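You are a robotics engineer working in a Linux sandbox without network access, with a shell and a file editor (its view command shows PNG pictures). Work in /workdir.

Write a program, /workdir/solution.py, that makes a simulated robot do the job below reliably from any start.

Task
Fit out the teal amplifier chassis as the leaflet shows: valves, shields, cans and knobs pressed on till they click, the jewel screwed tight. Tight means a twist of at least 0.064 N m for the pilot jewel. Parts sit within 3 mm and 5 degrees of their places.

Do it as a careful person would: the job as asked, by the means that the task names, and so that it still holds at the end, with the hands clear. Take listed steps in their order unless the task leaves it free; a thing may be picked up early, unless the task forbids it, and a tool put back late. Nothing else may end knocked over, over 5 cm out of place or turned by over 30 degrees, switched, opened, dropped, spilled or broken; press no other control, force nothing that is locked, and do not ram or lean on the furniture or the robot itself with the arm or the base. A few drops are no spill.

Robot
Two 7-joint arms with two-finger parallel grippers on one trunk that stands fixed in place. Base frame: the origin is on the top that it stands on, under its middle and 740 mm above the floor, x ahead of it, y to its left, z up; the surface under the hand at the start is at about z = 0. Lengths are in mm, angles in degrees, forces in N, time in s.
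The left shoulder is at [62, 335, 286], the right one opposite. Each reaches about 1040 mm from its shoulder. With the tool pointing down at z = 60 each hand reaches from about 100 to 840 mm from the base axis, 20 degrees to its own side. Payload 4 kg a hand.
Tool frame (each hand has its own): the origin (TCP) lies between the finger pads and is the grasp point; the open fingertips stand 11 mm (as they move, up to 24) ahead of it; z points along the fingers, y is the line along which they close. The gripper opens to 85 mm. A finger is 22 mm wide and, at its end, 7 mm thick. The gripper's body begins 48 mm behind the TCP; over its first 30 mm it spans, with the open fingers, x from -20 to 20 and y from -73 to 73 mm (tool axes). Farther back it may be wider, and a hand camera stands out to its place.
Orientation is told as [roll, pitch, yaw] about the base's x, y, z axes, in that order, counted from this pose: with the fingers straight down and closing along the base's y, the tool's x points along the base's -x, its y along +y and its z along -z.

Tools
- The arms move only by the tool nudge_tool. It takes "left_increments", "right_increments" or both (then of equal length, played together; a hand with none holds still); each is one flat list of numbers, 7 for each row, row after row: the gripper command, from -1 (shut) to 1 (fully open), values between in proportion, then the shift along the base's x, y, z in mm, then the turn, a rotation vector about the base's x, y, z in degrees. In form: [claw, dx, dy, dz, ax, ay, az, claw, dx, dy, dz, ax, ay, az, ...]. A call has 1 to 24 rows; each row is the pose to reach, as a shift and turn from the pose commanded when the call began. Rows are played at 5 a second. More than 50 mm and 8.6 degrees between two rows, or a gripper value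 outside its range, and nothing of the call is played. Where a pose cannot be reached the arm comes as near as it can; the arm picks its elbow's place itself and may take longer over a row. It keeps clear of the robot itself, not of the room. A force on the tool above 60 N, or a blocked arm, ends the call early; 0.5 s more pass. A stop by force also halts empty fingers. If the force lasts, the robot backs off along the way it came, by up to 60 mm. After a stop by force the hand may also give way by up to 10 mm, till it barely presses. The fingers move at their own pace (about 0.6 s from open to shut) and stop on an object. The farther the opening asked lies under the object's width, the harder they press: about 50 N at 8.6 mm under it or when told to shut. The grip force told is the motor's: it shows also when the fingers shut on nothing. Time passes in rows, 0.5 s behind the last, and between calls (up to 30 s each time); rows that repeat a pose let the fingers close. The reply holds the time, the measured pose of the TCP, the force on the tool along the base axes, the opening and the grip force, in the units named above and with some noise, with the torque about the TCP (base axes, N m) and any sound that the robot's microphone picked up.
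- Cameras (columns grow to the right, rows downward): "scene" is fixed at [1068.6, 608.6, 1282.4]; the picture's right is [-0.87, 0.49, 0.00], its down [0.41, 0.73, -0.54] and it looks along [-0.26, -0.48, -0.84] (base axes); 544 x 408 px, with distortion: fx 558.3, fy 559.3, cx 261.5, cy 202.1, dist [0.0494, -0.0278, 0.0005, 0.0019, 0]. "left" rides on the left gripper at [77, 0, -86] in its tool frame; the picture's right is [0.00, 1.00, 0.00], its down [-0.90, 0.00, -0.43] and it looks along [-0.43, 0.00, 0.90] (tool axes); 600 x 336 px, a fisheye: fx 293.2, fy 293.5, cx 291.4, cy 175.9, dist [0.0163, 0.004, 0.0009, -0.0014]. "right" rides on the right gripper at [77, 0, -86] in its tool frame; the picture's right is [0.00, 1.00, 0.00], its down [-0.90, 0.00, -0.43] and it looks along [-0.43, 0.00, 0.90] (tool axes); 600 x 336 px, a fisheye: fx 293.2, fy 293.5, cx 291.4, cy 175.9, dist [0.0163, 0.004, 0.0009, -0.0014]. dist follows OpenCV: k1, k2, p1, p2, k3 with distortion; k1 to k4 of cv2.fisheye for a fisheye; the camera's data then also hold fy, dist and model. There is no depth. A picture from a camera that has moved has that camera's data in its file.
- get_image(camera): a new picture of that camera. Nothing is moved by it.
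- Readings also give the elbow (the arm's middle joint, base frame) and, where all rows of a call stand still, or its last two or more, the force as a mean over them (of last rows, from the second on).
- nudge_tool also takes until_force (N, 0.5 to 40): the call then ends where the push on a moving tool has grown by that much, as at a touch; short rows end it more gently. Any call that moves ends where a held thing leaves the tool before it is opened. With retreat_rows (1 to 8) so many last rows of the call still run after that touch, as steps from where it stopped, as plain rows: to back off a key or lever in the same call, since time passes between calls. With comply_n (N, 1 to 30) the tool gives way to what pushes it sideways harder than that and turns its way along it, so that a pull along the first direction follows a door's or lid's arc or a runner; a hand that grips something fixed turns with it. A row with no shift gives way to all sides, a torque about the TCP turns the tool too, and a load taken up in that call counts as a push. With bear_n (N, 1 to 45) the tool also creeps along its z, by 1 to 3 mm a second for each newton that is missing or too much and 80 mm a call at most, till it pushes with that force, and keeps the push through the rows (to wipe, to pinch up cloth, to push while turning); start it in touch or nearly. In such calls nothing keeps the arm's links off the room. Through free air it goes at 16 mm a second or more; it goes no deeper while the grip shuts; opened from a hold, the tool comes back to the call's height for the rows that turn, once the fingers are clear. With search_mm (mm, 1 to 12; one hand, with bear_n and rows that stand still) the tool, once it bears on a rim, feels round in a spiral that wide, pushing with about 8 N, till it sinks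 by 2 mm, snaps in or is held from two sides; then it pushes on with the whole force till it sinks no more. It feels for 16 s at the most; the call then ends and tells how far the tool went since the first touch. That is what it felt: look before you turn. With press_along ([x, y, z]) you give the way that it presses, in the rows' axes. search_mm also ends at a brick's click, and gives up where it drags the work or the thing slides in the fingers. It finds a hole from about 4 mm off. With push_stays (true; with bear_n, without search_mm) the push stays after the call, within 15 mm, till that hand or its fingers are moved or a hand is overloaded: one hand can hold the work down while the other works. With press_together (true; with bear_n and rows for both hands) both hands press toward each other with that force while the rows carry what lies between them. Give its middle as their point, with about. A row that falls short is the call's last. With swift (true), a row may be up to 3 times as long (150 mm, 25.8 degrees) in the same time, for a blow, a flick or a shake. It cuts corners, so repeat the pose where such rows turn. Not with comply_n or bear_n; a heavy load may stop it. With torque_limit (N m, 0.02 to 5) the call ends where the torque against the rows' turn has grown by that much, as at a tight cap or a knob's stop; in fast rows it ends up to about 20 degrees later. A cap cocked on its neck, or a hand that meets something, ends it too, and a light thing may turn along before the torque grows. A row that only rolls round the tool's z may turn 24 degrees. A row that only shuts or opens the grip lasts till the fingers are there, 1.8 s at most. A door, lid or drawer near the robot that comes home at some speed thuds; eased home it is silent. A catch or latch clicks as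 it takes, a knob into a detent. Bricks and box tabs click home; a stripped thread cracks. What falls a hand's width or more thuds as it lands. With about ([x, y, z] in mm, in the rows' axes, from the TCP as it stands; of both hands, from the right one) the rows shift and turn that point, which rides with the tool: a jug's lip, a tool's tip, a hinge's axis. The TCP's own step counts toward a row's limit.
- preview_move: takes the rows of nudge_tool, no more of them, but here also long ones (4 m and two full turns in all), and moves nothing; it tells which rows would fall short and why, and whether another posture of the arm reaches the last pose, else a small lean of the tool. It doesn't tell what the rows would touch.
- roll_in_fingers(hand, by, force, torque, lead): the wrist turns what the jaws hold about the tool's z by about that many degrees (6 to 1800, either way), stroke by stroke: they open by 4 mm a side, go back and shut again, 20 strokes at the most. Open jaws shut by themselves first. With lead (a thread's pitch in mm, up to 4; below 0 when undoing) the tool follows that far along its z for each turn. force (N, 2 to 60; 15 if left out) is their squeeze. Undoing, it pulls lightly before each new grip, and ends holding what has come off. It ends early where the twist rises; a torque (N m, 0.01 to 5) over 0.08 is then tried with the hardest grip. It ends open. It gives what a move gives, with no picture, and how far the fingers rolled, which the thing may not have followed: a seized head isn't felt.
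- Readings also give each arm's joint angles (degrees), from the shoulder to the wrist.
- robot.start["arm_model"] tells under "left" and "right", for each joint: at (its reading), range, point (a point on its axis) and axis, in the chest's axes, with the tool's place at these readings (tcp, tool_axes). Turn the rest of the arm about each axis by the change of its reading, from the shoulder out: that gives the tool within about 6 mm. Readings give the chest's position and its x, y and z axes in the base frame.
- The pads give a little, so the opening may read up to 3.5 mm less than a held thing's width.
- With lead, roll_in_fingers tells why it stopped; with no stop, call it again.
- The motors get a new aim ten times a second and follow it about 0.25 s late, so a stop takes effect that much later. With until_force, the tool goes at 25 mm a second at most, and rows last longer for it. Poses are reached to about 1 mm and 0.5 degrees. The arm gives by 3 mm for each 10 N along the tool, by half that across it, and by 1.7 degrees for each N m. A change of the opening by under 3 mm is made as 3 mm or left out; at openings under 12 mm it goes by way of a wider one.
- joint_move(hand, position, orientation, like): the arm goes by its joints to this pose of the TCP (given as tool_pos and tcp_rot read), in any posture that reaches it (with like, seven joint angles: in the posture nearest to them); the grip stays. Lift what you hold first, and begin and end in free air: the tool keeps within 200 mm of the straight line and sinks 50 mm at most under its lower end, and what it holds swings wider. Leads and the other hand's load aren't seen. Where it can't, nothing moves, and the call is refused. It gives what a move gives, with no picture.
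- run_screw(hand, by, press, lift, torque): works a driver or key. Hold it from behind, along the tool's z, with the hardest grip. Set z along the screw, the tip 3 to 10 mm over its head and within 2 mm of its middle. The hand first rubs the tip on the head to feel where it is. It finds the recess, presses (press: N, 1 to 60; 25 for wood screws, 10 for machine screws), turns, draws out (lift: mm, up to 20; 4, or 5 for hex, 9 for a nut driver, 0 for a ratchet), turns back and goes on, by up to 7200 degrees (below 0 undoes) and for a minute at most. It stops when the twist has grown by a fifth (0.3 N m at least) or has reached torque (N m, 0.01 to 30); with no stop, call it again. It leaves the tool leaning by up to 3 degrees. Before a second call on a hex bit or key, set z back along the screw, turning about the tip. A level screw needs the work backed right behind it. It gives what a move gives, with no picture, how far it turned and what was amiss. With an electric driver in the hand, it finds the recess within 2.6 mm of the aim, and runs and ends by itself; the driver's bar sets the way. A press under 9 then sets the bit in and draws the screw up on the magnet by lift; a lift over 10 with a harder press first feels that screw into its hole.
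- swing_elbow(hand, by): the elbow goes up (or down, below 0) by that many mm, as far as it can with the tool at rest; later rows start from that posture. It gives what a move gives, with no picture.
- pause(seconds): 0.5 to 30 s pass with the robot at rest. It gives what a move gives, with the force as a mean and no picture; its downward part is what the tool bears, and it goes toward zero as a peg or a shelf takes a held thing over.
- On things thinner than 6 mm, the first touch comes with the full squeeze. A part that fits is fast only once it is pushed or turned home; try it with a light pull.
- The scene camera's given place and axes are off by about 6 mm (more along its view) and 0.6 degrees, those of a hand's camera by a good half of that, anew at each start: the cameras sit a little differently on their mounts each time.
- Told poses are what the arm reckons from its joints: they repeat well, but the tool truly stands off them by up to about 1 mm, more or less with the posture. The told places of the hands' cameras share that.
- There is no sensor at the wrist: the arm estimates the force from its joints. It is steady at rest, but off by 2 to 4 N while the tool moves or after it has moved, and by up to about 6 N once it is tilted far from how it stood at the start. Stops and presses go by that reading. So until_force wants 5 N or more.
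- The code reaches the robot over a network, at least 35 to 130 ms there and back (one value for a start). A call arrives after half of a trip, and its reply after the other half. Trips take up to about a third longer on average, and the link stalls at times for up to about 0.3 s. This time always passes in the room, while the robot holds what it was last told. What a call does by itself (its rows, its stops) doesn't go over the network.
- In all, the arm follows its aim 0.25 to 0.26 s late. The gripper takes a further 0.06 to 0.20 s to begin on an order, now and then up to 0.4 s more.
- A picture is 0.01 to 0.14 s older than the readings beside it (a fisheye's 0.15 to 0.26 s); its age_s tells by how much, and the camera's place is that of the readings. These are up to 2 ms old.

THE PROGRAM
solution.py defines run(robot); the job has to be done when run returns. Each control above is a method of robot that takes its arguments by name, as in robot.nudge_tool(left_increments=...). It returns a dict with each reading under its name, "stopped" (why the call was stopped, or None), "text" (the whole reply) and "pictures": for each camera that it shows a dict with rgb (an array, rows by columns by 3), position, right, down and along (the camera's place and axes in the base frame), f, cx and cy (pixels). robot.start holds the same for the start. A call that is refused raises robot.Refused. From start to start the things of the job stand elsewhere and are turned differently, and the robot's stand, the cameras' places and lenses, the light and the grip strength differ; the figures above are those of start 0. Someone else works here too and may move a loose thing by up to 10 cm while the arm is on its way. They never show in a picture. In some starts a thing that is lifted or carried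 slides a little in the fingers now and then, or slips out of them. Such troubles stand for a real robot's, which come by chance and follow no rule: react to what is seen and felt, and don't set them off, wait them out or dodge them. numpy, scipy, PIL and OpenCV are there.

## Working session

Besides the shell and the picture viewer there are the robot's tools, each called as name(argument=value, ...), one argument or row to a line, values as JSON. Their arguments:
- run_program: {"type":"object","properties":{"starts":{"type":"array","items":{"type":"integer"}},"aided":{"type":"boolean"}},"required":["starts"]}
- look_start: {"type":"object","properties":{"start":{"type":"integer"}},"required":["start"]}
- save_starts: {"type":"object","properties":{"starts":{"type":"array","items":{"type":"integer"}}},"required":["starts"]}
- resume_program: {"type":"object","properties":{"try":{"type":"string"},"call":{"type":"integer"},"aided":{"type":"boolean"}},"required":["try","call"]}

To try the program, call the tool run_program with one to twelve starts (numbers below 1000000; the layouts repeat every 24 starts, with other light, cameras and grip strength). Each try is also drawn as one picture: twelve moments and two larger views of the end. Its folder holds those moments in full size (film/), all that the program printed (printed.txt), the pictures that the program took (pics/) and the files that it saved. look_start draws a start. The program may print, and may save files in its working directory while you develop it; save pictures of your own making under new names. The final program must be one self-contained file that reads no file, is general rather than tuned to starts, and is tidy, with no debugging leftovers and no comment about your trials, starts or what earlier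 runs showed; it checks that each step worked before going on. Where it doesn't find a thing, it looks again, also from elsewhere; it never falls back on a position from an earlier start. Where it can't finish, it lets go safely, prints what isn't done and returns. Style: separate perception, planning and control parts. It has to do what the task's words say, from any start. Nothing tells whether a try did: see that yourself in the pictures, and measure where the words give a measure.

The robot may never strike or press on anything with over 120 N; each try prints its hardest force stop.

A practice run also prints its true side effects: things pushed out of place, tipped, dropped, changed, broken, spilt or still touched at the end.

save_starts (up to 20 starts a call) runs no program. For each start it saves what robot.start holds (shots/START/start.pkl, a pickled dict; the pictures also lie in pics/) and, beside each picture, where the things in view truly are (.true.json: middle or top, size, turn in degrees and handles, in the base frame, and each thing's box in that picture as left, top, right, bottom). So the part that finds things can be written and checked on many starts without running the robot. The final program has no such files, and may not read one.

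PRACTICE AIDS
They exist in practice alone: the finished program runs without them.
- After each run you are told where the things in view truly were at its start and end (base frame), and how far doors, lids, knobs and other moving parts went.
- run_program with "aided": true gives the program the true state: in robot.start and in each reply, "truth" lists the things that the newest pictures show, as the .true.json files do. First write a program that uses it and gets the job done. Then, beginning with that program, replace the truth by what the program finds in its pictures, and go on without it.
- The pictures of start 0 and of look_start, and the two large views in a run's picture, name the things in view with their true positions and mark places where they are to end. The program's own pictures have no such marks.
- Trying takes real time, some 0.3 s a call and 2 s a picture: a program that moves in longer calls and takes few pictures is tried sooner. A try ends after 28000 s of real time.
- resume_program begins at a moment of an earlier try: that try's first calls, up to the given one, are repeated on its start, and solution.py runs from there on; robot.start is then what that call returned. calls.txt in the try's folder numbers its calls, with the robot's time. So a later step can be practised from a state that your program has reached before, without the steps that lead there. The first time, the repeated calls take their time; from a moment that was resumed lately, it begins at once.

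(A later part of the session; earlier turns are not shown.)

```bash
cd /workdir && cat src/d2_grasps.py src/d3_planner.py src/e_control.py
```

```text
ROLLS = pose_of(np.zeros(3), turn(UP, np.arange(0, 360, 15)))
HOVER = 45.0
SLIM_MARGIN, WIDE_MARGIN = 6.0, 16.0


@functools.cache
def grips_of(kind):
    """Tool poses in a part's frame that hold it across its axis, and how firm and balanced each hold is."""
    lean, height, past = np.array(list(itertools.product(range(-165, 181, 15), np.linspace(*kind.hold, 7), (-1, 2, 5, 10)))).T
    rotations, tip = turn([0, 1, 0], lean) @ TOOL_DOWN, tip_ahead(kind.width)
    grips = pose_of(UP * (height - kind.length / 2)[:, None] - rotations[:, :, 2] * (tip - past)[:, None], rotations)
    heights = np.arange(*kind.hold) + 0.5 - kind.length / 2
    line = apply(np.linalg.inv(grips), heights[:, None] * UP)
    touched = (abs(line[..., 0]) < PAD_HALF_WIDTH - 1) & (line[..., 2] < tip - 1) & (line[..., 2] > tip - PAD_LENGTH)
    length = touched.sum(axis=1)
    offset = abs(touched @ heights) / np.maximum(length, 1)
    room = Obstacles(bodies=[Body(kind, np.zeros(3))]).gap(grips, hand_spheres(2 * kind.radius + SLIM_MARGIN))
    usable = (length >= 7) & (room > 1.5)
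    return grips[usable], (4 * np.minimum(length / min(20, len(heights) - 4), 1) - offset / 12)[usable]


def end_grips_of(kind):
    """Tool poses in a part's frame that hold it by its two ends, and how firm each hold is."""
    flip, past, beside = np.array(list(itertools.product((-90, 90), (3, 5, 8), (-7, -4, 0, 4, 7)))).T
    rotations = turn([1, 0, 0], flip)
    positions = rotations[:, :, 0] * beside[:, None] - rotations[:, :, 2] * (tip_ahead(kind.length) - past)[:, None]
    return pose_of(positions, rotations), past / 4 - abs(beside) / 5


def widest_opening(part, pose, obstacles, margin):
    """The widest opening, up to a margin round a part, for which the hand is about as clear as it can be."""
    openings = np.minimum(part.span(pose[:3, 1]) + np.linspace(margin, SLIM_MARGIN, 7), FULL_OPENING)
    gaps = np.array([obstacles.gap(pose, hand_spheres(opening), 4) for opening in openings])
    return openings[np.argmax(gaps > gaps.max() - 0.8)]


class Holds:
    """How well each arm can hold a body in its place with each of some grips, and the tool poses for that."""

    def __init__(self, body, grips, obstacles, hover=HOVER, sides=tuple(SHOULDERS), least_gap=1.2):
        self.body, self.merit, self.poses = body, {}, {}
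        poses = body.frame @ ROLLS[:, None] @ grips
        lean, slant = angle_between(poses[..., :3, 2], -UP), abs(poses[..., 2, 1])
        ease = {side: np.minimum(Posture(side, poses).ease, Posture(side, shifted(poses, UP * hover)).ease) for side in sides}
        left = (lean < 68) & (slant < 0.72) & (np.max(list(ease.values()), axis=0) > 0)
        span = body.span(poses[0, 0, :3, 1])
        slim, gaps = hand_spheres(span + SLIM_MARGIN), np.zeros((3,) + lean.shape)
        left[left] = obstacles.gap(poses[left], slim[slim[:, 3] < 1], 2) > least_gap
        gaps[0, left] = obstacles.gap(poses[left], slim, 4)
        left &= gaps[0] > least_gap
        left[left] = is_open_above(poses[left], slim[slim[:, 3] > 7], obstacles)
        wide = hand_spheres(span + WIDE_MARGIN)
        gaps[1, left] = obstacles.gap(poses[left], wide[wide[:, 3] < 4], 4)
        gaps[2, left] = obstacles.gap(poses[left], slim[slim[:, 3] > 4], 10)
        room = gaps[0] / 2.5 + np.maximum(gaps[1], 0) / 4 + (gaps[2] - 10) / 6
        for side in sides:
            able = left & (ease[side] > 0)
            able[able] = arm_gap(side, poses[able], wide[-1:], obstacles, 2) > least_gap
            merit = room + np.minimum(ease[side], 15) / 8 - (lean / 45) ** 2 - 5 * slant
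            merit[~able] = -np.inf
            self.merit[side], self.poses[side] = merit.max(axis=0), poses[merit.argmax(axis=0), np.arange(len(grips))]

    def link(self, other, bonus=0):
        """The best way to carry the body from this place to the other's: (merit, side, grip's number)."""
        totals = {side: merit + other.merit[side] + bonus for side, merit in self.merit.items()}
        return max((total.max(), side, int(total.argmax())) for side, total in totals.items())


def tool_for(held, goal, tool):
    """The tool pose, turned as little as may be from the present one, that brings a held body to a goal."""
    axis = tool[:3, :3] @ held.axis
    rotation = turn(np.cross(axis, goal.axis), angle_between(axis, goal.axis)) @ tool[:3, :3]
    return pose_of(goal.centre - rotation @ held.centre, rotation)


def plan_press(part, obstacles):
    """The arm, the opening and the tool pose with which the fingertips rest on a standing part's top, or None."""
    opening, leans = 0.6 * part.kind.width, np.arange(-40, 41, 8)
    heights, radii = np.transpose(part.kind.pieces[-1])
    top = np.interp(-opening / 2, -radii, heights) if radii[-1] < opening / 2 else heights[-1]
    rotations = turn([0, 1, 0], leans) @ TOOL_DOWN
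    edges = np.column_stack([-np.sign(leans) * PAD_HALF_WIDTH, 0 * leans, np.full(len(leans), tip_ahead(opening))])
    holds = Holds(part, pose_of(UP * (top - part.kind.length / 2) - dot(rotations, edges[:, None]), rotations), obstacles)
    merit, side, grip = holds.link(holds)
    return (side, opening, holds.poses[side][grip]) if merit > -np.inf else None


def plan_strokes(part, obstacles):
    """How to screw a standing part: the arm, the tool pose at the start of each stroke and the stroke's angle, or None.

    A leaning tool rolls about another axis than the part's, so its strokes are short.
    """
    spheres, options = hand_spheres(part.kind.width + 12), []
    for lean, stroke in itertools.product(range(-21, 22, 3), (90, 60, 40, 24, 12)):
        if stroke * lean ** 2 < 5500:
            rotation = turn([0, 1, 0], lean) @ TOOL_DOWN
            grip = pose_of(part.at(2.5 + abs(lean) / 6) - part.centre - rotation[:, 2] * tip_ahead(part.kind.width), rotation)
            poses = part.frame @ ROLLS[:, None] @ grip @ pose_of(np.zeros(3), turn(UP, np.linspace(-stroke / 2, stroke / 2, 7)))
            gaps = obstacles.gap(poses, spheres[spheres[:, 3] > 4], 8).min(axis=1)
            for side in SHOULDERS:
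                ease = np.minimum(Posture(side, poses).ease, Posture(side, shifted(poses, UP * 20)).ease).min(axis=1)
                merits = np.where((gaps > 2) & (ease > 0), gaps + np.minimum(ease, 10) / 3 + stroke / 15 - abs(lean), -np.inf)
                options.append((merits.max(), side, poses[merits.argmax(), 0], stroke))
    best = max(options, key=lambda option: option[0])
    return best[1:] if best[0] > -np.inf else None


class MouthSearch:
    """The dabs of a part's foot on its mount, and where to dab next. Heights are counted from the seat.

    A plug's socket draws it in from some way off, but lets it sink only a little before the catch. So a plug that
    lies low and does not click is dabbed aside once, to feel how high the rim is. A shield that is far off is nudged
    toward the mouth by the valve inside it.
    """

    OFFSETS = np.array(list(itertools.product(np.arange(-6, 6.1, 0.25), repeat=2)))

    def __init__(self, place):
        self.place, self.dabs, self.nudges = place, [], []
        self.reach = 1.0 if place.kind is CAN else 1.6 if place.kind.plug else 0.8

    @property
    def rim(self):
        felt = max((height for _, _, height in self.dabs[-4:]), default=-np.inf)
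        if self.place.kind.plug and len(self.dabs) > 1:
            return min(felt, self.place.rim + 4)
        return np.clip(felt, self.place.rim, self.place.rim + 4)

    def is_low(self, height):
        return height < self.rim - 1.8

    def is_in(self, height):
        if self.place.kind.plug:
            return len(self.dabs) > 1 and height < self.rim - 0.45 * (self.place.rim - 3)
        return height < self.rim - 0.45 * self.place.rim

    def next_spot(self, aim, sideways):
        if len(self.dabs) == 1 and self.is_low(self.dabs[0][2]):
            return aim + 4.5 * unit(sideways)
        spots, chance = aim + self.OFFSETS, (1 + np.sum(self.OFFSETS ** 2, axis=1) / 5) ** -3
        for tried, ended, height in self.dabs:
            away = np.linalg.norm(spots - np.array([tried, ended])[:, None], axis=-1) / self.reach
            chance *= 1 + 1e4 * np.exp(-8 * away[1] ** 2) if self.is_in(height) else 1 - 0.95 * np.exp(-away.min(axis=0) ** 4)
        for tried, direction in self.nudges:
            chance *= np.where((spots - tried) @ direction > 1, 1, 0.05)
        return spots[np.argmax(chance)]


@dataclass
class Move:
    """One arm takes a part by a grasp and carries it to a goal: its seat on the chassis, or a stop on the board."""
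    merit: float
    side: str
    part: Body
    grasp: np.ndarray
    goal: Body
    final: bool


def hover_for(kind):
    """How high over its seat a part is clear of what it goes on."""
    return 66.0 if kind is SHIELD else 22.0


class Planner:
    """Chooses the next move. A part that cannot go straight to its seat is first stood up, or laid down another way.

    `balked` holds the points where a grasp has failed.
    """

    GOOD_MERIT = 9.0
    COST_OF_STOP = 3.0

    def __init__(self, bench):
        self.bench, self.balked = bench, []
        self.chance = np.random.default_rng(0)

    def free_spots(self, part, near, room, count):
        """Well spaced points on the board with some room round them: the roomy ones and those near a point first."""
        grid = apply(self.bench.board, [(x, y, BOARD_TOP) for x in range(-135, 136, 15) for y in range(-345, 346, 15)])
        free = self.bench.obstacles(part, floor=False).distances(grid + 6 * UP, 0, room + 35)
        cost = np.where(free > room, np.linalg.norm(grid - near, axis=1) / 8 - free, np.inf)
        spots = []
        while len(spots) < count and np.isfinite(cost.min()):
            spots.append(grid[np.argmin(cost)])
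            cost[np.linalg.norm(grid - spots[-1], axis=1) < 60] = np.inf
        return spots

    def upright_stops(self, part, near):
        return [standing(part.kind, spot) for spot in self.free_spots(part, near, part.kind.radius + 12, 8)]

    def lying_stops(self, part, near):
        """Places to lay a part, with its foot toward each of some headings."""
        spots = self.free_spots(part, near, part.kind.length / 2 + 10, 5)
        return [lying(part.kind, spot, heading) for spot in spots for heading in (180, 120, 240, 60, 300, 0)]

    def stops_for(self, part):
        """Places to put a held part out of the way: upright, lying, or else as it hangs."""
        middle = self.bench.board[:3, 3] + (part.centre - self.bench.board[:3, 3]) * [0, 1, 0]
        lift = abs(part.axis[2]) * part.kind.length / 2 + np.hypot(*part.axis[:2]) * part.kind.radius
        hanging = [Body(part.kind, spot + UP * lift, part.axis) for spot in self.free_spots(part, middle, part.kind.length / 2 + 10, 5)]
        return self.upright_stops(part, middle) + self.lying_stops(part, middle) + hanging

    def move_for(self, part, place, doubt=0.0):
        """The first move of the best chain that brings a part to a place, or None. Doubt varies the choice of grip."""
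        obstacles, seat = self.bench.obstacles(part), self.bench.seat(place)
        grips, firmness = grips_of(part.kind)
        firmness = firmness + doubt * self.chance.standard_normal(len(grips))
        here = Holds(part, grips, obstacles)
        if max(merit.max() for merit in here.merit.values()) == -np.inf:
            return None

        def chain(start, target, outlook, cost):
            """A chain is as good as its worst move, less a cost for each stop."""
            merit, side, grip = start.link(target, firmness)
            return Move(min(merit, outlook) + merit / 50 - cost, side, part, start.poses[side][grip], target.body, cost == 0)

        targets = [(Holds(seat, grips, obstacles, hover_for(place.kind) + 10), np.inf, 0)]
        best, near = chain(here, *targets[0]), (part.centre + seat.centre) / 2
        best.merit -= 0 if part.rests_flat else 2 * self.COST_OF_STOP
        for tier, stops in enumerate((self.upright_stops, self.lying_stops), 1):
            if best.merit > self.GOOD_MERIT - (tier - 1) * 2 * self.COST_OF_STOP:
                break
            onward = list(targets)
            for stop in stops(part, near):
                there = Holds(stop, grips, obstacles)
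                outlook = max(chain(there, *target).merit for target in onward)
                if outlook > -np.inf:
                    targets.append((there, outlook, self.COST_OF_STOP + (tier - 1)))
                    best = max(best, chain(here, *targets[-1]), key=lambda move: move.merit)
                    if best.merit > self.GOOD_MERIT - tier * self.COST_OF_STOP + 1:
                        break
        return best if best.merit > -np.inf else None

    def move_aside(self, part, grips, firmness):
        """The best move that takes a part, with one of some grips, to a roomy place on the board, or None."""
        obstacles = self.bench.obstacles(part)
        here = Holds(part, grips, obstacles)
        links = [(*here.link(Holds(stop, grips, obstacles), firmness), stop) for stop in self.stops_for(part)]
        merit, side, grip, stop = max(links, key=lambda link: link[0], default=(-np.inf, None, None, None))
        return Move(merit / 10, side, part, here.poses[side][grip], stop, False) if merit > -np.inf else None

    def move_of(self, part, place, doubt):
        """A move toward the place, or aside for a part of another kind. One that is hemmed in is taken by its ends."""
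        failures = sum(np.linalg.norm(point - part.centre) < 15 for point in self.balked)
        ways = [lambda: self.move_for(part, place, doubt) if part.kind is place.kind else self.move_aside(part, *grips_of(part.kind))]
        if part.kind.length + WIDE_MARGIN < FULL_OPENING:
            ways.insert(0 if failures % 3 == 2 else 1, lambda: self.move_aside(part, *end_grips_of(part.kind)))
        return next(filter(None, (way() for way in ways)), None)

    def next_move(self, place, doubt, favoured):
        """The next move toward filling a place, or None. Parts astray on the deck come first, parts in the way last."""
        parts = [body for body in self.bench.loose if body.kind in PART_KINDS]
        wanted = [part for part in parts if part.kind is place.kind]
        astray = [part for part in parts if self.bench.is_over_deck(part.centre)]
        in_the_way = [part for part in parts if part not in wanted
                      and any(np.linalg.norm(part.centre - other.centre) < 40 + (part.kind.length + other.kind.length) / 2
                              for other in wanted)]
        for group in (astray, wanted, in_the_way):
            if moves := [move for part in group if (move := self.move_of(part, place, doubt))]:
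                return max(moves, key=lambda move: move.merit + 3 * (move.part in favoured))
        return None


# ======================================================================================
# Control
# ======================================================================================

class Setback(Exception):
    """A step that did not go as planned."""


class Arm:
    """One arm with its gripper and its camera.

    `held` is the part in its fingers, in the tool's frame. `aim` is the commanded pose while the tool
    presses on something; otherwise moves are reckoned from the measured pose. `pops` tells where
    the hand was when a part was heard to come off its mount.
    """

    TOUCH = 8.0
    GIVE = 0.3
    SAFE_HEIGHT = 380.0

    def __init__(self, robot, side):
        self.robot, self.side, self.reply = robot, side, robot.start
        self.model, self.camera = robot.start["arm_model"][side], Camera()
        self.opening, self.held, self.aim = FULL_OPENING, None, None
        self.unloaded, self.sounds, self.pops = np.zeros(3), "", []

    def reading(self, name):
        return self.reply[f"{self.side}_{name}"]

    @property
    def pose(self):
        rotation = Rotation.from_euler("xyz", self.reading("tcp_rot"), degrees=True).as_matrix() @ TOOL_DOWN
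        return pose_of(self.reading("tool_pos"), rotation)

    @property
    def commanded(self):
        return self.pose if self.aim is None else self.aim

    @property
    def load(self):
        return self.reading("force") - self.unloaded

    @property
    def twist(self):
        """The last joint's angle, counted about the tool's z."""
        return np.sign(np.dot(self.model["axis"][6], self.model["tool_axes"][2])) * self.reading("joint angles")[6]

    @property
    def sag(self):
        """How far the elbow is below its top, where routes are planned to have it."""
        return Posture(self.side, self.pose).elbow[2] - self.reading("elbow")[2]

    @property
    def is_tangled(self):
        """Whether the shoulder or the wrist is turned inside out."""
        joints = self.reading("joint angles")
        return joints[1] < 0 or joints[5] < 0

    @property
    def spheres(self):
        return hand_spheres(max(self.reading("width"), self.opening), self.held)

    @property
    def foot(self):
        return self.held.moved(self.pose).at(0)

    @property
    def is_holding(self):
        """Whether the fingers are as far apart as the held part needs."""
        if self.held is None:
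            return False
        slack = self.reading("width") - self.held.span([0, 1, 0])
        return self.held.kind.width - 2 * self.held.kind.radius - 6 < slack < 3

    def is_at(self, goal, distance=2.0, angle=1.5):
        offset = np.linalg.inv(goal) @ self.pose
        return np.linalg.norm(offset[:3, 3]) < distance and np.linalg.norm(turn_vector(offset[:3, :3])) < angle

    def order(self, control, **arguments):
        before = self.pose
        try:
            self.reply = getattr(self.robot, control)(**arguments)
        except self.robot.Refused as refusal:
            raise Setback(f"the robot refused: {refusal}") from None
        heard = "".join(line for line in self.reply["text"].splitlines() if line.startswith("heard"))
        self.sounds, self.aim = self.sounds + heard, None
        if "pop" in heard:
            self.pops.append((np.array([before, self.pose]), self.spheres))

    def view(self, distance, with_held=False):
        picture = self.robot.get_image(camera=self.side)["pictures"][self.side]
        return View(picture, self.camera, self.reading("width"), distance, None if with_held else self.held)

    def play(self, poses, keep_aim=False, **options):
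        """Play poses as rows. False if the robot stopped before their end."""
        for first in range(0, len(poses), 24):
            chunk, here = np.asarray(poses[first:first + 24]), self.commanded
            rows = np.column_stack([np.full(len(chunk), 2 * self.opening / FULL_OPENING - 1), chunk[:, :3, 3] - here[:3, 3],
                                    turn_vector(chunk[:, :3, :3] @ here[:3, :3].T)])
            self.order("nudge_tool", **{f"{self.side}_increments": rows.ravel().tolist()}, **options)
            if self.reply["stopped"]:
                return False
            self.aim = chunk[-1] if keep_aim else None
        return True

    def follow(self, legs):
        """Go along the legs of a route, with a short rest at each corner: briskly, but slower when coming down low."""
        poses, was_tangled = [self.pose], self.is_tangled
        for leg in legs:
            sinking = (np.diff(leg[:, 2, 3], prepend=leg[0, 2, 3]) < -5) & (leg[:, 2, 3] < 210)
            for pose in (*leg[sinking | (np.arange(len(leg))[::-1] % 3 == 0)], leg[-1]):
                poses += list(glide(poses[-1], pose, 42, 8))
        done = 1
        while done < len(poses):
            stage = self.before_elbow_sinks(poses[done:done + 24])
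            if not self.play(stage) or not self.is_at(stage[-1], 4, 1.3) or self.is_tangled and not was_tangled:
                return
            self.raise_elbow()
            done += len(stage)

    def before_elbow_sinks(self, poses):
        """The poses up to where the elbow would have drifted too low, as the joints take the shortest way."""
        joints, limit = np.array(self.reading("joint angles")), max(self.sag, 0) + 40
        for count, goal in enumerate(poses):
            for _ in range(2):
                pose, axes, points = self.links_at(joints)
                jacobian = np.vstack([np.radians(np.cross(axes, pose[:3, 3] - points).T), axes.T])
                error = np.append(goal[:3, 3] - pose[:3, 3], turn_vector(goal[:3, :3] @ pose[:3, :3].T))
                joints = joints + np.linalg.pinv(jacobian) @ error
            if count > 2 and Posture(self.side, goal).elbow[2] - points[3, 2] > limit:
                return poses[:count]
        return poses

    def raise_elbow(self):
        if self.sag > 15 and not self.is_tangled:
            with contextlib.suppress(Setback):
                self.order("swing_elbow", hand=self.side, by=float(self.sag))

    def links_at(self, joints):
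        """For some joint angles: the tool's pose, the joints' axes and a point on each."""
        points, axes = np.array(self.model["point"]), np.array(self.model["axis"])
        rotations = turn(axes, joints - self.model["at"])
        chest = pose_of(self.reply["chest position"], np.transpose(self.reply["chest axes"]))
        steps = pose_of(points - dot(rotations, points[:, None]), rotations)
        links = np.array(list(itertools.accumulate(steps, np.matmul, initial=chest))[1:])
        return (links[-1] @ pose_of(self.model["tcp"], np.transpose(self.model["tool_axes"])),
                dot(links[:, :3, :3], axes[:, None]), apply(links, points[:, None])[:, 0])

    def untangle(self):
        """Raise the arm, and there turn it, by short moves of its joints, into the posture that routes are planned for."""
        self.rise(max(self.SAFE_HEIGHT - self.pose[2, 3], 0))
        present = np.array(self.reading("joint angles"))
        raised = np.array([0, 18, 0, 80, 0, 35, 0])
        for start, goal in itertools.pairwise((present, raised + present * (raised == 0), raised)):
            for joints in np.linspace(start, goal, int(abs(goal - start).max() / 30) + 2)[1:]:
                pose = self.links_at(joints)[0]
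                orientation = Rotation.from_matrix(pose[:3, :3] @ TOOL_DOWN).as_euler("xyz", degrees=True)
                with contextlib.suppress(Setback):
                    self.order("joint_move", hand=self.side, position=pose[:3, 3].tolist(), orientation=orientation.tolist(),
                               like=joints.tolist())

    def rise(self, height):
        self.follow([within_reach(self.side, glide(self.pose, shifted(self.pose, UP * height), 6))])

    def lift_off(self, height):
        """Take the push off and lift the tool straight up by a small height."""
        self.play([shifted(self.commanded, UP * (self.pose[2, 3] - self.commanded[2, 3] + height))] * 2, keep_aim=True)

    def feel_to(self, goal, step=4.0, **options):
        """Go straight to a pose but stop at a touch. Returns how far short of it the tool is."""
        self.play(glide(self.commanded, goal, step), until_force=self.TOUCH, **options)
        return np.linalg.norm(self.pose[:3, 3] - goal[:3, 3])

    def set_opening(self, opening):
        """Move the fingers, once any push is taken off the tool."""
        if self.aim is not None:
            self.play([self.pose] * 2)
        self.opening = float(min(opening, FULL_OPENING))
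        self.play([self.pose] * 2)

    def tare(self):
        """Take the present force as that of the free tool, and forget what was heard."""
        self.unloaded, self.sounds = np.array(self.reading("force")), ""

    def push(self, force, floor):
        """Push down, giving way to the sides, till something snaps in, the force is reached or the TCP is down at a height."""
        for _ in range(25):
            load = self.load
            if "snap" in self.sounds or load[2] > force - 2 or self.pose[2, 3] < floor:
                break
            sideways = unit(load * (1 - UP)) * max(np.hypot(*load[:2]) - 2.5, 0)
            step = self.GIVE * (0.8 * sideways - np.clip(force - load[2] + 2, 7, 14) * UP)
            if not self.play([shifted(self.commanded, step * share) for share in (0.5, 1, 1)], keep_aim=True):
                break

    def feel_round(self, radius, force):
        """Rub the held part on what it touches, in a spiral, till it sinks in."""
        self.play([self.commanded] * 5, bear_n=force, search_mm=radius, press_along=[0, 0, -1])

    def roll(self, angle, torque):
        """Screw what stands between the fingers. Returns the angle turned and whether the twist has risen to the torque."""
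        self.order("roll_in_fingers", hand=self.side, by=float(angle), force=15, torque=torque, lead=1)
        self.opening, why = self.reading("width"), self.reply["stopped"]
        if why and "torque asked" not in why:
            raise Setback(f"the screwing stopped: {why}")
        return self.reply["fingers rolled"], bool(why)
```

```bash
cd /workdir && cat src/c_kinematics.py src/d1_routes.py; cat dev/wrap.py; cat tmp/ht3.py; cat tmp/ed.py; cat build.py
```

```text
# ======================================================================================
# Planning
# ======================================================================================

SHOULDERS = {"left": np.array([61.0, 333.0, 286.0]), "right": np.array([61.0, -333.0, 286.0])}
UPPER_ARM, FOREARM, WRIST_TO_TCP = 421.0, 314.3, 309.5
LONGEST_REACH = 728.0


class Posture:
    """The elbow-up posture of an arm for one tool pose or many.

    `least_bend` is what is left of the wrist's bend wherever the elbow swings; at zero the wrist may turn inside out.
    """

    def __init__(self, side, poses):
        z = poses[..., :3, 2]
        self.wrist = poses[..., :3, 3] - WRIST_TO_TCP * z
        span = self.wrist - SHOULDERS[side]
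        self.reach = np.linalg.norm(span, axis=-1)
        along = np.minimum((UPPER_ARM ** 2 - FOREARM ** 2 + self.reach ** 2) / (2 * self.reach), UPPER_ARM)
        level = unit(np.cross(UP, span))
        self.elbow = (SHOULDERS[side] + along[..., None] * unit(span)
                      + np.sqrt(UPPER_ARM ** 2 - along ** 2)[..., None] * np.cross(unit(span), level))
        forearm = unit(self.wrist - self.elbow)
        hinge = unit(np.cross(forearm, z))
        back = -poses[..., :3, 1]
        self.stoop = np.degrees(np.arcsin(dot(self.elbow - SHOULDERS[side], np.cross(level, UP)) / UPPER_ARM))
        self.sense = np.sign(SHOULDERS[side][1])
        self.ahead, self.across, self.heading = span[..., 0], -self.sense * poses[..., 1, 3], heading_of(span)
        self.fold = angle_between(self.elbow - SHOULDERS[side], forearm)
        self.swing = np.degrees(np.arctan2(dot(np.cross(level, hinge), forearm), dot(level, hinge)))
        self.bend = angle_between(forearm, z)
        self.least_bend = angle_between(span, z) - angle_between(span, forearm)
        self.twist = np.degrees(np.arctan2(dot(np.cross(hinge, back), z), dot(hinge, back)))

    @property
    def joints(self):
        return np.stack([-self.sense * self.heading, self.stoop, 0 * self.stoop, self.fold, self.sense * self.swing,
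                         self.bend, self.sense * self.twist], axis=-1)

    @property
    def ease(self):
        """Distance from the nearest limit, in degrees or thirds of a centimetre; below 0 is out of reach."""
        return np.min([(LONGEST_REACH - self.reach) / 3, (self.ahead - 90) / 3, (330 - self.across) / 3, self.stoop - 14,
                       135 - self.fold, 113 - self.bend, self.least_bend - 8, 168 - abs(self.twist)], axis=0)


def hand_spheres(opening, held=None):
    """Spheres (x, y, z, radius) in the tool frame that fill the fingers, the rest of the hand and what it holds."""
    tip, half = tip_ahead(opening), opening / 2
    finger = [(x, half + y, tip - 0.5, 0.5) for x in (-10.5, 0, 10.5) for y in (0.5, 6.5)]
    finger += [(x, half + 3.5, tip - back, 3.5) for x in (-7.5, 0, 7.5) for back in (4, 11, 18, 26, 34)]
    finger += [(x, half + 9.5, tip - back, 3.5) for x in (-6, 6) for back in (11, 20, 30)]
    finger += [(x, half + 7, tip - 45, 7) for x in (-10, 10)] + [(x, half + 19, tip - 48, 7) for x in (-6, 6)]
    knuckle, rocker = np.array([half + 19, tip - 48]), np.array([50 + opening / 7.5, -66 - opening / 4])
    finger += [(x, *(knuckle + share * (rocker - knuckle)), 8 + 2 * share) for x in (-6, 6) for share in (0.25, 0.5, 0.75, 1)]
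    finger += [(x, (half + 7) * (1 - share) + 13 * share, (tip - 45) * (1 - share) - 80 * share, 7)
               for x in (-12, 12) for share in (0.25, 0.5)]
    rest = [(0, y, -69, 21) for y in (-20, 0, 20)] + [(0, y, -92, 21) for y in (-26, 26)]
    rest += [(0, 0, -z, 40) for z in (128, 160, 195)] + [(0, 0, -z, 47) for z in (235, 275, 310)]
    rest += [(-46, y, -z, 13) for y in (-9, 9) for z in (95, 116)] + [(52, 0, -118, 13)]
    rest += [(x, y, -z, 14) for y in (-6, 6) for x, z in ((73, 102), (84, 96), (80, 114), (91, 108))]
    rest += [(66, y, -157, 19) for y in (-30, 0, 30)]
    spheres = finger + [(x, -y, z, r) for x, y, z, r in finger] + [(x, y, z, r + 4) for x, y, z, r in rest]
    if held:
        radius, length = held.kind.radius, held.kind.length
        spheres += [(*centre, radius) for centre in held.at(np.linspace(0.6 * radius, length - 0.6 * radius, 7))]
    return np.array(spheres)


def is_open_above(poses, spheres, obstacles):
    """For each tool pose, whether nothing hangs over the hand, so that it can come and go straight from above."""
    return np.all([obstacles.gap(shifted(poses, UP * rise), spheres, 8) > rise / 40 for rise in range(40, 241, 40)], axis=0)


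def arm_gap(side, poses, spheres, obstacles, enough=15.0):
    """For each tool pose, the least distance of the hand's spheres and of the arm from the obstacles."""
    posture = Posture(side, poses)
    gaps = [obstacles.gap(poses, spheres, enough)]
    for end, radius in ((posture.wrist, 62), (SHOULDERS[side], 78)):
        limb = posture.elbow[..., None, :] + np.arange(0, 0.81, 0.1)[:, None] * (end - posture.elbow)[..., None, :]
        gaps.append(obstacles.distances(limb, radius, enough).min(axis=-1))
    return np.min(gaps, axis=0)


def split_turn(rotation):
    """A tool's orientation as a lean from straight down (a rotation vector) after a turn about the vertical."""
    z = rotation[:, 2]
    lean = unit(np.cross(-UP, z)) * angle_between(-UP, z)
    level = Rotation.from_rotvec(-lean, degrees=True).as_matrix() @ rotation @ TOOL_DOWN
    return lean, heading_of(level[:, 0])


def glide(start, goal, step=12.0, turn_step=2.4, extra_turns=0):
    """Poses from start (left out) to goal in a straight line, with so many whole extra turns about the vertical."""
    (lean_a, yaw_a), (lean_b, yaw_b) = split_turn(start[:3, :3]), split_turn(goal[:3, :3])
    yaw = wrap(yaw_b - yaw_a) + 360 * extra_turns
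    shift = goal[:3, 3] - start[:3, 3]
    count = int(np.ceil(max(np.linalg.norm(shift) / step, np.hypot(yaw, 1.15 * np.linalg.norm(lean_b - lean_a)) / turn_step, 1)))
    share = np.arange(1, count + 1) / count
    leans = Rotation.from_rotvec(lean_a + share[:, None] * (lean_b - lean_a), degrees=True).as_matrix()
    return pose_of(start[:3, 3] + share[:, None] * shift, leans @ turn(UP, yaw_a + share * yaw) @ TOOL_DOWN)


def within_reach(side, poses, reach=LONGEST_REACH):
    """The poses, drawn level toward the shoulder till the wrist is within some reach of it."""
    span = Posture(side, poses).wrist - SHOULDERS[side]
    level = span * (1 - UP)
    excess = np.linalg.norm(level, axis=-1) - np.sqrt(np.maximum(reach ** 2 - span[..., 2] ** 2, 0))
    return shifted(poses, -unit(level) * np.maximum(excess, 0)[..., None])


def twists_along(side, poses, twist):
    """The last joint's angle along a path that begins with it at `twist`."""
    return twist + np.cumsum(wrap(np.diff(Posture(side, poses).twist, prepend=twist)))


def legs_through(side, corners, twist):
    """Glides from corner to corner that turn the way round that the last joint allows, and that joint's angles."""
    legs, twists = [], [twist]
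    for start, goal in itertools.pairwise(corners):
        turns = round(twists_along(side, glide(start, goal), twists[-1])[-1] / 360)
        legs.append(within_reach(side, glide(start, goal, extra_turns=turns)))
        twists.extend(twists_along(side, legs[-1], twists[-1]))
    return legs, np.array(twists)


def plan_route(side, start, goal, twist, spheres, obstacles):
    """Legs of a free way from start to goal, as low as may be: up, across and down. None if there is none.

    Where the straight way across strains the arm, the route passes a point halfway with the tool upright.
    """
    ends = np.array([start, goal])
    needed = arm_gap(side, ends, spheres, obstacles) - 0.5
    enough_ease, routes = min(Posture(side, ends).ease.min(), 0) - 2, []
    for detour, rise in itertools.product((False, True), (0, 25, 50, 80, 120, 170, 230, 300)):
        corners = list(shifted(ends, UP * np.maximum(ends[:, 2, 3].min() + rise - ends[:, 2, 3], 0)[:, None]))
        if detour:
            across = np.concatenate(legs_through(side, corners, twist)[0])
            middle = across[len(across) // 2]
            corners.insert(1, within_reach(side, pose_of(middle[:3, 3], turn(UP, split_turn(middle[:3, :3])[1]) @ TOOL_DOWN), 640))
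        legs, twists = legs_through(side, [start, *corners, goal], twist)
        path = np.concatenate(legs)
        away = np.linalg.norm(path[:, None, :3, 3] - ends[:, :3, 3], axis=-1)
        gaps, wanted = arm_gap(side, path, spheres, obstacles), np.minimum((needed + np.maximum(away - 40, 0) / 8).min(axis=1), 12)
        if np.all(gaps >= np.minimum(wanted, wanted / 3)):
            ease = min(Posture(side, path).ease.min(), 172 - abs(twists[1:]).max(), enough_ease)
            routes.append((ease + min((gaps - wanted).min(), 0), legs))
            if routes[-1][0] >= enough_ease:
                break
    return max(routes, key=lambda route: route[0])[1] if routes else None


def camera_aimed(target, direction, distance, yaw):
    """The tool pose whose camera sees the target from a direction, at the middle of the picture's free part."""
    rotation = turn(UP, yaw) @ TOOL_DOWN
    sight = rotation @ CAMERA_IN_TOOL[:3, :3] @ unit([0, -0.12, 1])
    lean = unit(np.cross(sight, -direction)) * angle_between(sight, -direction)[..., None]
    rotation = Rotation.from_rotvec(lean, degrees=True).as_matrix() @ rotation
    return pose_of(target + np.asarray(distance)[..., None] * direction - rotation @ CAMERA_IN_TOOL[:3, 3], rotation)


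def plan_look(side, start, target, wanted, distance, spheres, obstacles, used=()):
    """A tool pose near `start` that shows the target from about the wanted direction, and not from a used one.

    Returns the pose, the direction and the camera's distance, or None.
    """
    azimuth, slant, yaw, stretch = np.array(list(itertools.product(range(0, 360, 20), (8, 22, 36, 48), range(0, 360, 30), (1, 1.25)))).T
    directions = turn(UP, azimuth) @ turn([0, 1, 0], slant) @ UP
    poses = camera_aimed(target, directions, distance * stretch, yaw)
    turning = np.linalg.norm(turn_vector(poses[:, :3, :3] @ start[:3, :3].T), axis=1)
    lean = angle_between(poses[:, :3, 2], -UP)
    cost = angle_between(directions, wanted) + turning / 10 + 60 * (stretch - 1) + lean / 8
    for direction in used:
        cost += 3 * np.maximum(32 - angle_between(directions, direction), 0)
    order = np.argsort(cost)
    order = order[(Posture(side, poses[order]).ease > 5) & (lean[order] < 52)]
    for batch in np.array_split(order, 8):
        ends = np.linspace(0.15, 0.9, 12)[:, None] * distance * directions[batch, None]
        free = (arm_gap(side, poses[batch], spheres, obstacles) > 13) & (obstacles.distances(target + ends, 0).min(axis=1) > -8)
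        free[free] = is_open_above(poses[batch[free]], spheres + [0, 0, 0, 12], obstacles)
        if free.any():
            best = batch[np.argmax(free)]
            return poses[best], directions[best], distance * stretch[best]
    return None
# ---- dev recorder ----
import pickle,traceback,inspect,time as _time
CAP=1700;_run=run;LOG=[];PICS=[];CTX={}
def _r(v,n=1): return np.round(np.asarray(v,float),n).tolist()
def _stack(): return '>'.join(f.function for f in inspect.stack(0)[::-1] if f.function in Job.__dict__ and f.function not in('work','advance'))
class Rec:
    def __init__(s,robot): s.r=robot;s.start=robot.start;s.Refused=robot.Refused;s.n=0;s.last=robot.start
    def __getattr__(s,name):
        def f(**k):
            if s.n>=CAP: raise KeyboardInterrupt('call cap')
            r=getattr(s.r,name)(**k);s.n+=1;side=k.get('camera') or k.get('hand') or ('left' if 'left_increments' in k else 'right')
            e=dict(n=s.n,name=name,side=side,stack=_stack(),k=k,r={a:b for a,b in r.items() if a!='pictures'})
            job=CTX['job'];arm=job.arms[side]
            if name=='get_image':
                p=dict(r['pictures'][side]);p['jpg']=cv2.imencode('.jpg',p.pop('rgb')[...,::-1],[cv2.IMWRITE_JPEG_QUALITY,97,cv2.IMWRITE_JPEG_SAMPLING_FACTOR,cv2.IMWRITE_JPEG_SAMPLING_FACTOR_444])[1]
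                b=lambda q:(q.kind.name,q.centre,q.axis,q.sureness,q.evidence)
                e.update(pic=p,tool=arm.pose,width=arm.reading('width'),mount=arm.camera.mount,held=b(arm.held) if arm.held else None,loose=[b(q) for q in job.bench.loose],chassis=job.bench.chassis,board=job.bench.board,scenery=job.bench.scenery,fitted=[(q.kind.name,q.xy) for q in job.bench.fitted])
            else: s.last=r
            LOG.append(e);return r
        return f
TRACE=open('trace.txt','w');_print=print;BRIEF=[]
def say(*a): _print(f"[{CTX['rec'].n} t{CTX['rec'].last['time']:.0f}]",*a,file=TRACE,flush=True)
def print(*a): say(*a);BRIEF.append(f"[{CTX['rec'].n}] "+' '.join(map(str,a)))
def _truth(kind,centre):
    for e in LOG[::-1][:1]:
        c=[t for t in e['r'].get('truth',[]) if t['name']==kind.name]
        c=[t for t in c if np.linalg.norm(t['centre']-centre)<130]
        if c: return min(c,key=lambda t:np.linalg.norm(t['centre']-centre))
def _wrap(cls,name,before=None,after=None):
    g=getattr(cls,name)
    def f(self,*a,**k):
        st=before(self,*a,**k) if before else None
        r=g(self,*a,**k)
        if after: after(self,r,st,*a,**k)
        return r
    setattr(cls,name,f)
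def _err(b):
    t=_truth(b.kind,b.centre)
    return f"err {_r(b.centre-t['centre'])} tilt {b.tilt:.0f}/{t['tilt']}" if t else ''
def _pick(s,m):
    g=np.linalg.inv(m.part.frame)@m.grasp
    say('PICK',m.side,m.part.kind.name,_r(m.part.centre,0),_err(m.part),f"sure {m.part.sureness:.1f} lean {angle_between(m.grasp[:3,2],-UP):.0f} grip {angle_between(g[:3,2],-UP):.0f} merit {m.merit:.1f} ->",'SEAT' if m.final else ('UP' if m.goal.tilt<1 else 'LIE',_r(m.goal.centre,0)))
_wrap(Job,'pick',_pick)
_fh=find_held
def find_held(old,view,tool):
    h=_fh(old,view,tool)
    say('  held',_err(old.moved(tool)),'| seen',*(('foot moved',_r(h.at(0)-old.at(0)),f"{angle_between(h.axis,old.axis):.0f} ev {h.evidence}") if h else ()));return h
def _foot(arm): return _r(apply(np.linalg.inv(CTX['job'].bench.chassis),[arm.held.moved(arm.pose).at(0)])[0]) if arm.held else None
def _push(s,r,st,f,floor):
    F=s.reading('force')-s.unloaded
    CTX.setdefault('td',[]).append(f"{_foot(s) or _r(s.pose[2,3])}@{F[2]:.0f}/{np.hypot(*F[:2]):.0f}{'S' if 'snap' in s.sounds else ''}".replace(' ',''))
def _flush(*a,**k):
    if CTX.get('td'): t=CTX.pop('td');say('  pushes',len(t),*(t if len(t)<9 else t[:3]+['..']+t[-4:]))
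    if CTX.get('ro'): t=CTX.pop('ro');say('  rolls',len(t),sum(a for a,b in t),[(a,i) for i,(a,b) in enumerate(t) if b])
_wrap(Arm,'push',None,_push)
_wrap(Arm,'rise',_flush)
_wrap(Arm,'untangle',lambda s:say('  UNTANGLE',s.side,_r(s.reading('joint angles'),0),round(s.sag)))
_wrap(Arm,'feel_round',None,lambda s,r,st,*a:CTX.setdefault('td',[]).append(f"spiral{_foot(s)}".replace(' ','')))
_wrap(Arm,'roll',None,lambda s,r,st,*a,**k:CTX.setdefault('ro',[]).append(r))
_wrap(Job,'press_top',None,lambda s,r,st,p:say('  PRESS_TOP',p.kind.name,r))
_wrap(Job,'recover',lambda s:say('  RECOVER',[(a.side,a.reply['stopped'],a.sounds) for a in s.arms.values() if a.reply['stopped'] or a.sounds]))
_wrap(Job,'survey',None,lambda s,r,st:say('  survey',s.counted,len(s.bench.fitted)))
_wrap(Bench,'refit_chassis',lambda s,v:s.chassis,lambda s,r,st,v:say('  refit',r,_r(apply(np.linalg.inv(st)@s.chassis,[(*CTX['place'].xy,0)])[0][:2]-CTX['place'].xy),_r(heading_of(s.chassis[:3,0]))))
_wrap(Job,'advance',lambda s,p:CTX.update(place=p))
_wrap(Job,'get_to_know_bench',None,lambda s,r,st:say('chassis',_r(s.bench.chassis[:2,3]),_r(heading_of(s.bench.chassis[:3,0])),len(s.bench.scenery),s.bench.part_count))
_wrap(Job,'__init__',None,lambda s,r,st,*a:CTX.update(job=s))
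def run(robot):
    CTX['rec']=Rec(robot);t=_time.process_time()
    try: _run(CTX['rec'])
    except KeyboardInterrupt: print('CAP')
    except BaseException: print(traceback.format_exc())
    print('cpu',round(_time.process_time()-t),'calls',len(LOG),'pics',sum('pic' in e for e in LOG),'MB',__import__('resource').getrusage(0).ru_maxrss//1000)
    _print('\n'.join(BRIEF)[-500:])
    pickle.dump(dict(log=LOG,start={k:v for k,v in robot.start.items() if k!='pictures'}),open('log.pkl','wb'))
from ht import *
DR=np.arange(-2,27,2)
def support(h,view,tool,w=1.8):
    b=h.moved(tool);return np.array([len(view.outline_near(Body(b.kind,b.centre-UP*d,b.axis),w,1000)) for d in DR])
if __name__=='__main__':
  T={}
  for drop in(0,6,10,16):
    A=[]
    for q in S[::3 if drop else 1]:
        h=Body(BYNAME[q['held'][0]],*q['held'][1:3]);down=unit(-q['tool'][2,:3]*[1,0,1]);real=h.moved(q['tool']).centre[2]-q['t']['centre'][2]
        if real>3 and not drop: print(q['id'],round(real,1),support(h,mk(q,Camera(q['mount'])),q['tool']));continue
        A.append(support(moved_by(h,0,-drop,0,down),mk(q,Camera(q['mount'])),q['tool']))
    T[drop]=np.array(A)
  for a,b in((1,10),(1.3,15),(1.5,20),(2,20),(1,30),(1.5,30)):
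    o=[]
    for drop,A in T.items():
        hit=A[:,3:].max(1)>a*A[:,:3].max(1)+b;est=DR[3:][A[:,3:].argmax(1)];o+=[f"| {drop}: {hit.mean():.3f}",f"good {(hit&(abs(est-drop)<=3)).mean():.2f}"]
    print(a,b,*o)
def sub(f,a,b):
    f=f if '/' in f else '/workdir/src/'+f
    s=open(f).read();assert s.count(a)==1,(f,a,s.count(a));open(f,'w').write(s.replace(a,b))
def between(f,a,b,new):
    f=f if '/' in f else '/workdir/src/'+f
    s=open(f).read();assert s.count(a)==1,(f,a,s.count(a));i=s.index(a);j=s.index(b,i+1) if b else len(s);open(f,'w').write(s[:i]+new+s[j:])
"""build.py [extra files...]: concatenates src/*.py (and dev extras) into solution.py; -o other target"""
import sys,glob
args=sys.argv[1:];out='/workdir/solution.py'
if '-o' in args: i=args.index('-o');out=args[i+1];del args[i:i+2]
open(out,'w').write(''.join(open(f).read() for f in sorted(glob.glob('/workdir/src/*.py')))+''.join('\n'+open(f).read() for f in args))
```

```bash
cd /workdir && cat tmp/mock.py; cat tmp/fin.py tmp/hs.py tmp/ln.py tmp/aim.py; cat dev/lg.py; ls runs | tail -40
```

```text
from t3 import *
class Fake:
    class Refused(Exception): pass
    def __init__(s):
        s.T={k:pose_of((480,y,310),turn(UP,180)@TOOL_DOWN) for k,y in(('left',560),('right',-560))};s.w={k:85. for k in s.T};s.floor=-99;s.grip=0;s.rolled=0;s.n=0;s.click=99
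        s.start=s.rep();s.start['arm_model']={k:dict(axis=[[0,0,1]]*7,tool_axes=np.eye(3)) for k in s.T}
    def rep(s):
        r=dict(stopped=None,text='');s.n+=1
        for k,T in s.T.items():
            F=max(s.floor-T[2,3],0)*2;T=shifted(T,UP*F/2);P=Posture(k,T)
            if F>s.click: r['text']='heard: snap'
            r.update({k+'_tool_pos':T[:3,3],k+'_tcp_rot':Rotation.from_matrix(T[:3,:3]@TOOL_DOWN).as_euler('xyz',degrees=True),k+'_force':[0,0,F],k+'_width':max(s.w[k],s.grip),k+'_joint angles':[0]*6+[float(P.twist)],k+'_elbow':P.elbow})
        return r
    def nudge_tool(s,**k):
        for side in s.T:
            if side+'_increments' in k:
                row=k[side+'_increments'][-7:];T=s.T[side];s.T[side]=pose_of(T[:3,3]+row[1:4],Rotation.from_rotvec(row[4:],degrees=True).as_matrix()@T[:3,:3]);s.w[side]=(row[0]+1)*42.5
        return s.rep()
    def roll_in_fingers(s,**k):
        s.rolled+=k['by'];r=s.rep();r['fingers rolled']=k['by'];r['stopped']='torque asked' if s.rolled>1000 else None;return r
Arm.before_elbow_sinks=lambda s,p:p
for n in (0,2):
  for place in (LEAFLET_STEPS[3][0],LEAFLET_STEPS[4][0],LEAFLET_STEPS[4][1]):
    R=Fake();J=Job(R);b=bench_of(n);J.bench=b;J.planner=Planner(b);b.fitted=[p for st in LEAFLET_STEPS[:3] for p in st]+([] if place.kind is CAN else list(LEAFLET_STEPS[3]))
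    b.loose=[q for q in b.loose if q.kind is LEAD_PLUG];part=standing(place.kind,apply(b.board,[(0,250,12)])[0]);b.loose.append(part)
    m=J.planner.next_move(place,0,[]);arm=J.arms[m.side];R.T[m.side]=shifted(m.grasp,UP*100);R.grip=place.kind.width;arm.reply=R.rep();arm.opening=0;arm.held=centred_in_hand(part,m.grasp);b.loose.remove(part)
    J.line_up=lambda a,p:(J.travel(a,J.hold_over(a,b.seat(p),22),b.obstacles()),tool_for(a.held,b.seat(p),a.pose))[1]
    se=J.line_up(arm,place);R.floor=se[2,3]+place.rim
    try: J.find_mouth(arm,place)
    except Setback as e: print(n,place.kind.name,'rim:',e,R.n)
    R.floor=se[2,3]+2
    try:
        if place.kind is not CAN: se=J.find_mouth(arm,place)
        R.floor=-99 if place.kind is JEWEL else R.floor
        (J.screw_on if place.kind is JEWEL else J.press_on)(arm,place,se);print('  ok',R.n,R.rolled)
    except Setback as e: print('  ',e,R.n)
    R.floor=-99;arm.held=centred_in_hand(part,m.grasp);R.w[arm.side]=0;arm.reply=R.rep();J.check_held=lambda a,d:(None,False);J.free_hand(arm);print('  freed',b.loose[-1].centre.round())
    arm.pops.append((np.array([se,se]),hand_spheres(30)));print([(p.kind.name,p.xy) for p in b.fitted_near(*arm.pops[0])])
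    try: J.press_again()
    except Setback as e: print(e,len(b.fitted))
s=MouthSearch(LEAFLET_STEPS[2][0])
for i in range(12): p=s.next_spot(np.zeros(2),np.array([1,0]));s.dabs.append((p,p,8));print(p,end='')
"""fin.py glob: last true state of each part near its seat"""
import sys;sys.path.insert(0,'/workdir/dev')
from lg import *
for r in sorted(glob.glob(f'/workdir/runs/{sys.argv[1]}*')):
    if not os.path.exists(r+'/log.pkl'): continue
    D=readlog(r);L=D['log'];ch=[e for e in L if 'pic' in e][-1]['chassis'];out=[]
    for st in LEAFLET_STEPS:
        for p in st:
            c=p.seated.moved(ch).centre;h=None;mx=0
            for e in L:
                for t in e['r'].get('truth',[]):
                    if t['name']==p.kind.name and np.linalg.norm(t['centre']-c)<8: h=(e['n'],t);
            out.append(f"{p.kind.name.split()[-1][:3] if p.kind is not SMALL_VALVE else 'SV'}:"+(f"{np.linalg.norm((h[1]['centre']-c)[:2]):.0f}/{h[1]['centre'][2]-c[2]:.0f}/{h[1]['tilt']}" if h else '-'))
    print(r[-11:],*out)
import sys;sys.path.insert(0,'/workdir/dev')
from lg import *
for r in sorted(glob.glob(f'/workdir/runs/{sys.argv[1]}*')):
    if not os.path.exists(r+'/log.pkl'): continue
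    D=readlog(r);out=[]
    for e in D['log']:
        h=[l[7:] for l in e['r']['text'].splitlines() if l.startswith('heard') and l!='heard: snap']
        st=e['r'].get('stopped') or ''
        if h or (st and 'as much as was asked' not in st and 'torque' not in st and 'dab' not in e['stack']): out.append(f"   {e['n']} {e['side'][0]} {e['stack']} {h} {st[:110]}")
    print(r[-11:],*out,sep='\n')
import sys;sys.path.insert(0,'/workdir/dev')
from lg import *
import re
for r in sorted(glob.glob(f'/workdir/runs/{sys.argv[1]}*')):
    if not os.path.exists(r+'/log.pkl'): continue
    D=readlog(r);out=[];last=-9
    for e in D['log']:
        h=[l for l in e['r']['text'].splitlines() if not l.startswith(('left_','right_','chest','time','heard','stopped','stops so','hardest','truth','left joints','right joints','fingers rolled'))]
        h=[l for l in h if re.search(sys.argv[2],l)]
        if h and 'pic' not in e:
            s=e['side'];T=tool(e['r'],s)
            if e['n']>last+3: out.append(f"   {e['n']} {s[0]} {e['stack'][-30:]} {np.round(T[:3,3]).tolist()} lean {angle_between(T[:3,2],-UP):.0f} sag {Posture(s,T).elbow[2]-e['r'][s+'_elbow'][2]:.0f} {str(h)[:130]}")
            last=e['n']
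    if out: print(r[-11:],*out[:6],sep='\n')
import re,sys,glob,collections,numpy as np
XY={'rectifier valve':[(-56,66)],'power valve':[(12,66),(80,66)],'small valve':[(0,2),(62,2),(124,2)],'valve shield':[(0,2),(62,2),(124,2)],'capacitor can':[(-140,-4),(-72,-4)],'control knob':[(x,-62) for x in(-50,12,74,136)],'pilot jewel':[(-140,-66)]}
S=collections.defaultdict(list)
for f in sorted(glob.glob(f'/workdir/runs/{sys.argv[1]}/trace.txt')):
    kind=None;n=0
    for l in open(f):
        m=re.search(r'PICK (\w+) ([a-z ]+) \[.*grip (\d+)',l)
        if m: side,kind,grip=m[1],m[2],int(m[3]);n=0
        m=re.search(r'pushes (\d+) (.*)',l)
        if m and '[' in m[2]:
            n+=int(m[1]);P=re.findall(r'\[([-\d.,]+)\]@(\S+)',m[2])
            if 'S' in P[-1][1] or kind=='pilot jewel':
                p=np.array(eval(P[-1][0]));d=min((p[:2]-q for q in XY[kind]),key=np.linalg.norm);S[kind].append((f.split('start')[1][:-10],side[0],grip,n,d.round(1).tolist(),p[2]))
for k,v in S.items():
    D=np.array([x[4] for x in v]);print(k,len(v),'rms',np.sqrt((D**2).sum(1).mean()).round(2),'mean',D.mean(0).round(2),'pushes',sorted(x[3] for x in v))
    if len(sys.argv)>2: print('   ',[x for x in v if np.linalg.norm(x[4])>2])
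"""lg.py run a b [text]: calls a..b of a recorded run"""
from lib import *
def tool(r,s): return pose_of(r[s+'_tool_pos'],Rotation.from_euler('xyz',r[s+'_tcp_rot'],degrees=True).as_matrix()@TOOL_DOWN)
def readlog(r):
    r=glob.glob(f'/workdir/runs/{r}*')[0] if not os.path.isdir(r) else r
    return pickle.load(open(r+'/log.pkl','rb'))
def rgb_of(e): return cv2.imdecode(e['pic']['jpg'],cv2.IMREAD_COLOR_RGB)
if __name__=='__main__':
    D=readlog(sys.argv[1]);a,b=int(sys.argv[2]),int(sys.argv[3]);last=D['start'];R=lambda v,n=0:np.round(v,n).astype(float if n else int).tolist()
    for e in D['log']:
        r=e['r'];s=e['side']
        if a<=e['n']<=b:
            if 'pic' in e: print(e['n'],s[0],'PIC',e['stack'])
            else:
                k=dict(e['k']);x=''
                if s+'_increments' in k:
                    rows=np.reshape(k.pop(s+'_increments'),(-1,7));T=tool(last,s);G=pose_of(T[:3,3]+rows[-1,1:4],Rotation.from_rotvec(rows[-1,4:],degrees=True).as_matrix()@T[:3,:3]);N=tool(r,s);P=Posture(s,G)
                    x=f"rows {len(rows)} miss {R(N[:3,3]-G[:3,3],1)} {np.linalg.norm(turn_vector(N[:3,:3]@G[:3,:3].T)):.1f} model {R([P.reach,P.swing,P.bend,P.twist])}"
                print(e['n'],s[0],e['stack'].split('>')[-1],f"t{r['time']:.0f}",R(r[s+'_tool_pos'],1),R(r[s+'_tcp_rot']),x,'J',R(r[s+'_joint angles']),'F',R(r[s+'_force']),'w',r[s+'_width'],k or '',(r['stopped'] or '')[:150])
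                if len(sys.argv)>4: print('   ',[l for l in r['text'].splitlines() if not l.startswith(('left_','right_','chest','time'))])
        if 'pic' not in e: last=r
def bench_at(D,n):
    e=[e for e in D['log'] if 'pic' in e and e['n']<=n][-1];b=Bench([]);b.chassis,b.board,b.scenery=e['chassis'],e['board'],e['scenery']
    b.loose=[Body(BYNAME[k],*q) for k,*q in e['loose']];b.fitted=[p for k,xy in e['fitted'] for st in LEAFLET_STEPS for p in st if p.kind.name==k and p.xy==xy];return b
def nearest(D,n,top=4):
    e=D['log'][n-1];s=e['side'];T=tool(e['r'],s);b=bench_at(D,n);sp=hand_spheres(e['r'][s+'_width']);P=apply(T,sp[:,:3]);out=[]
    for so in b.obstacles().solids:
        o=Obstacles();o.solids=[so];d=o.distances(P,sp[:,3],30);k=d.argmin();out.append((round(float(d[k]),1),np.round(so[0][:3,3]).tolist(),so[1].round().tolist(),sp[k].round().tolist(),P[k].round().tolist()))
    for o in sorted(out)[:top]: print(o)
027_start54
027_start55
027_start56
027_start57
027_start58
027_start60
028_start55
029_start55
030_start55
031_start55
032_start59
032_start61
032_start62
032_start63
032_start64
032_start65
032_start66
032_start67
032_start68
032_start69
032_start70
032_start71
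033_start72
033_start73
033_start74
033_start75
033_start76
033_start77
033_start78
033_start79
033_start80
033_start81
033_start82
033_start83
034_start77
035_start81
036_start74
037_start74
038_start77
039_start81
```

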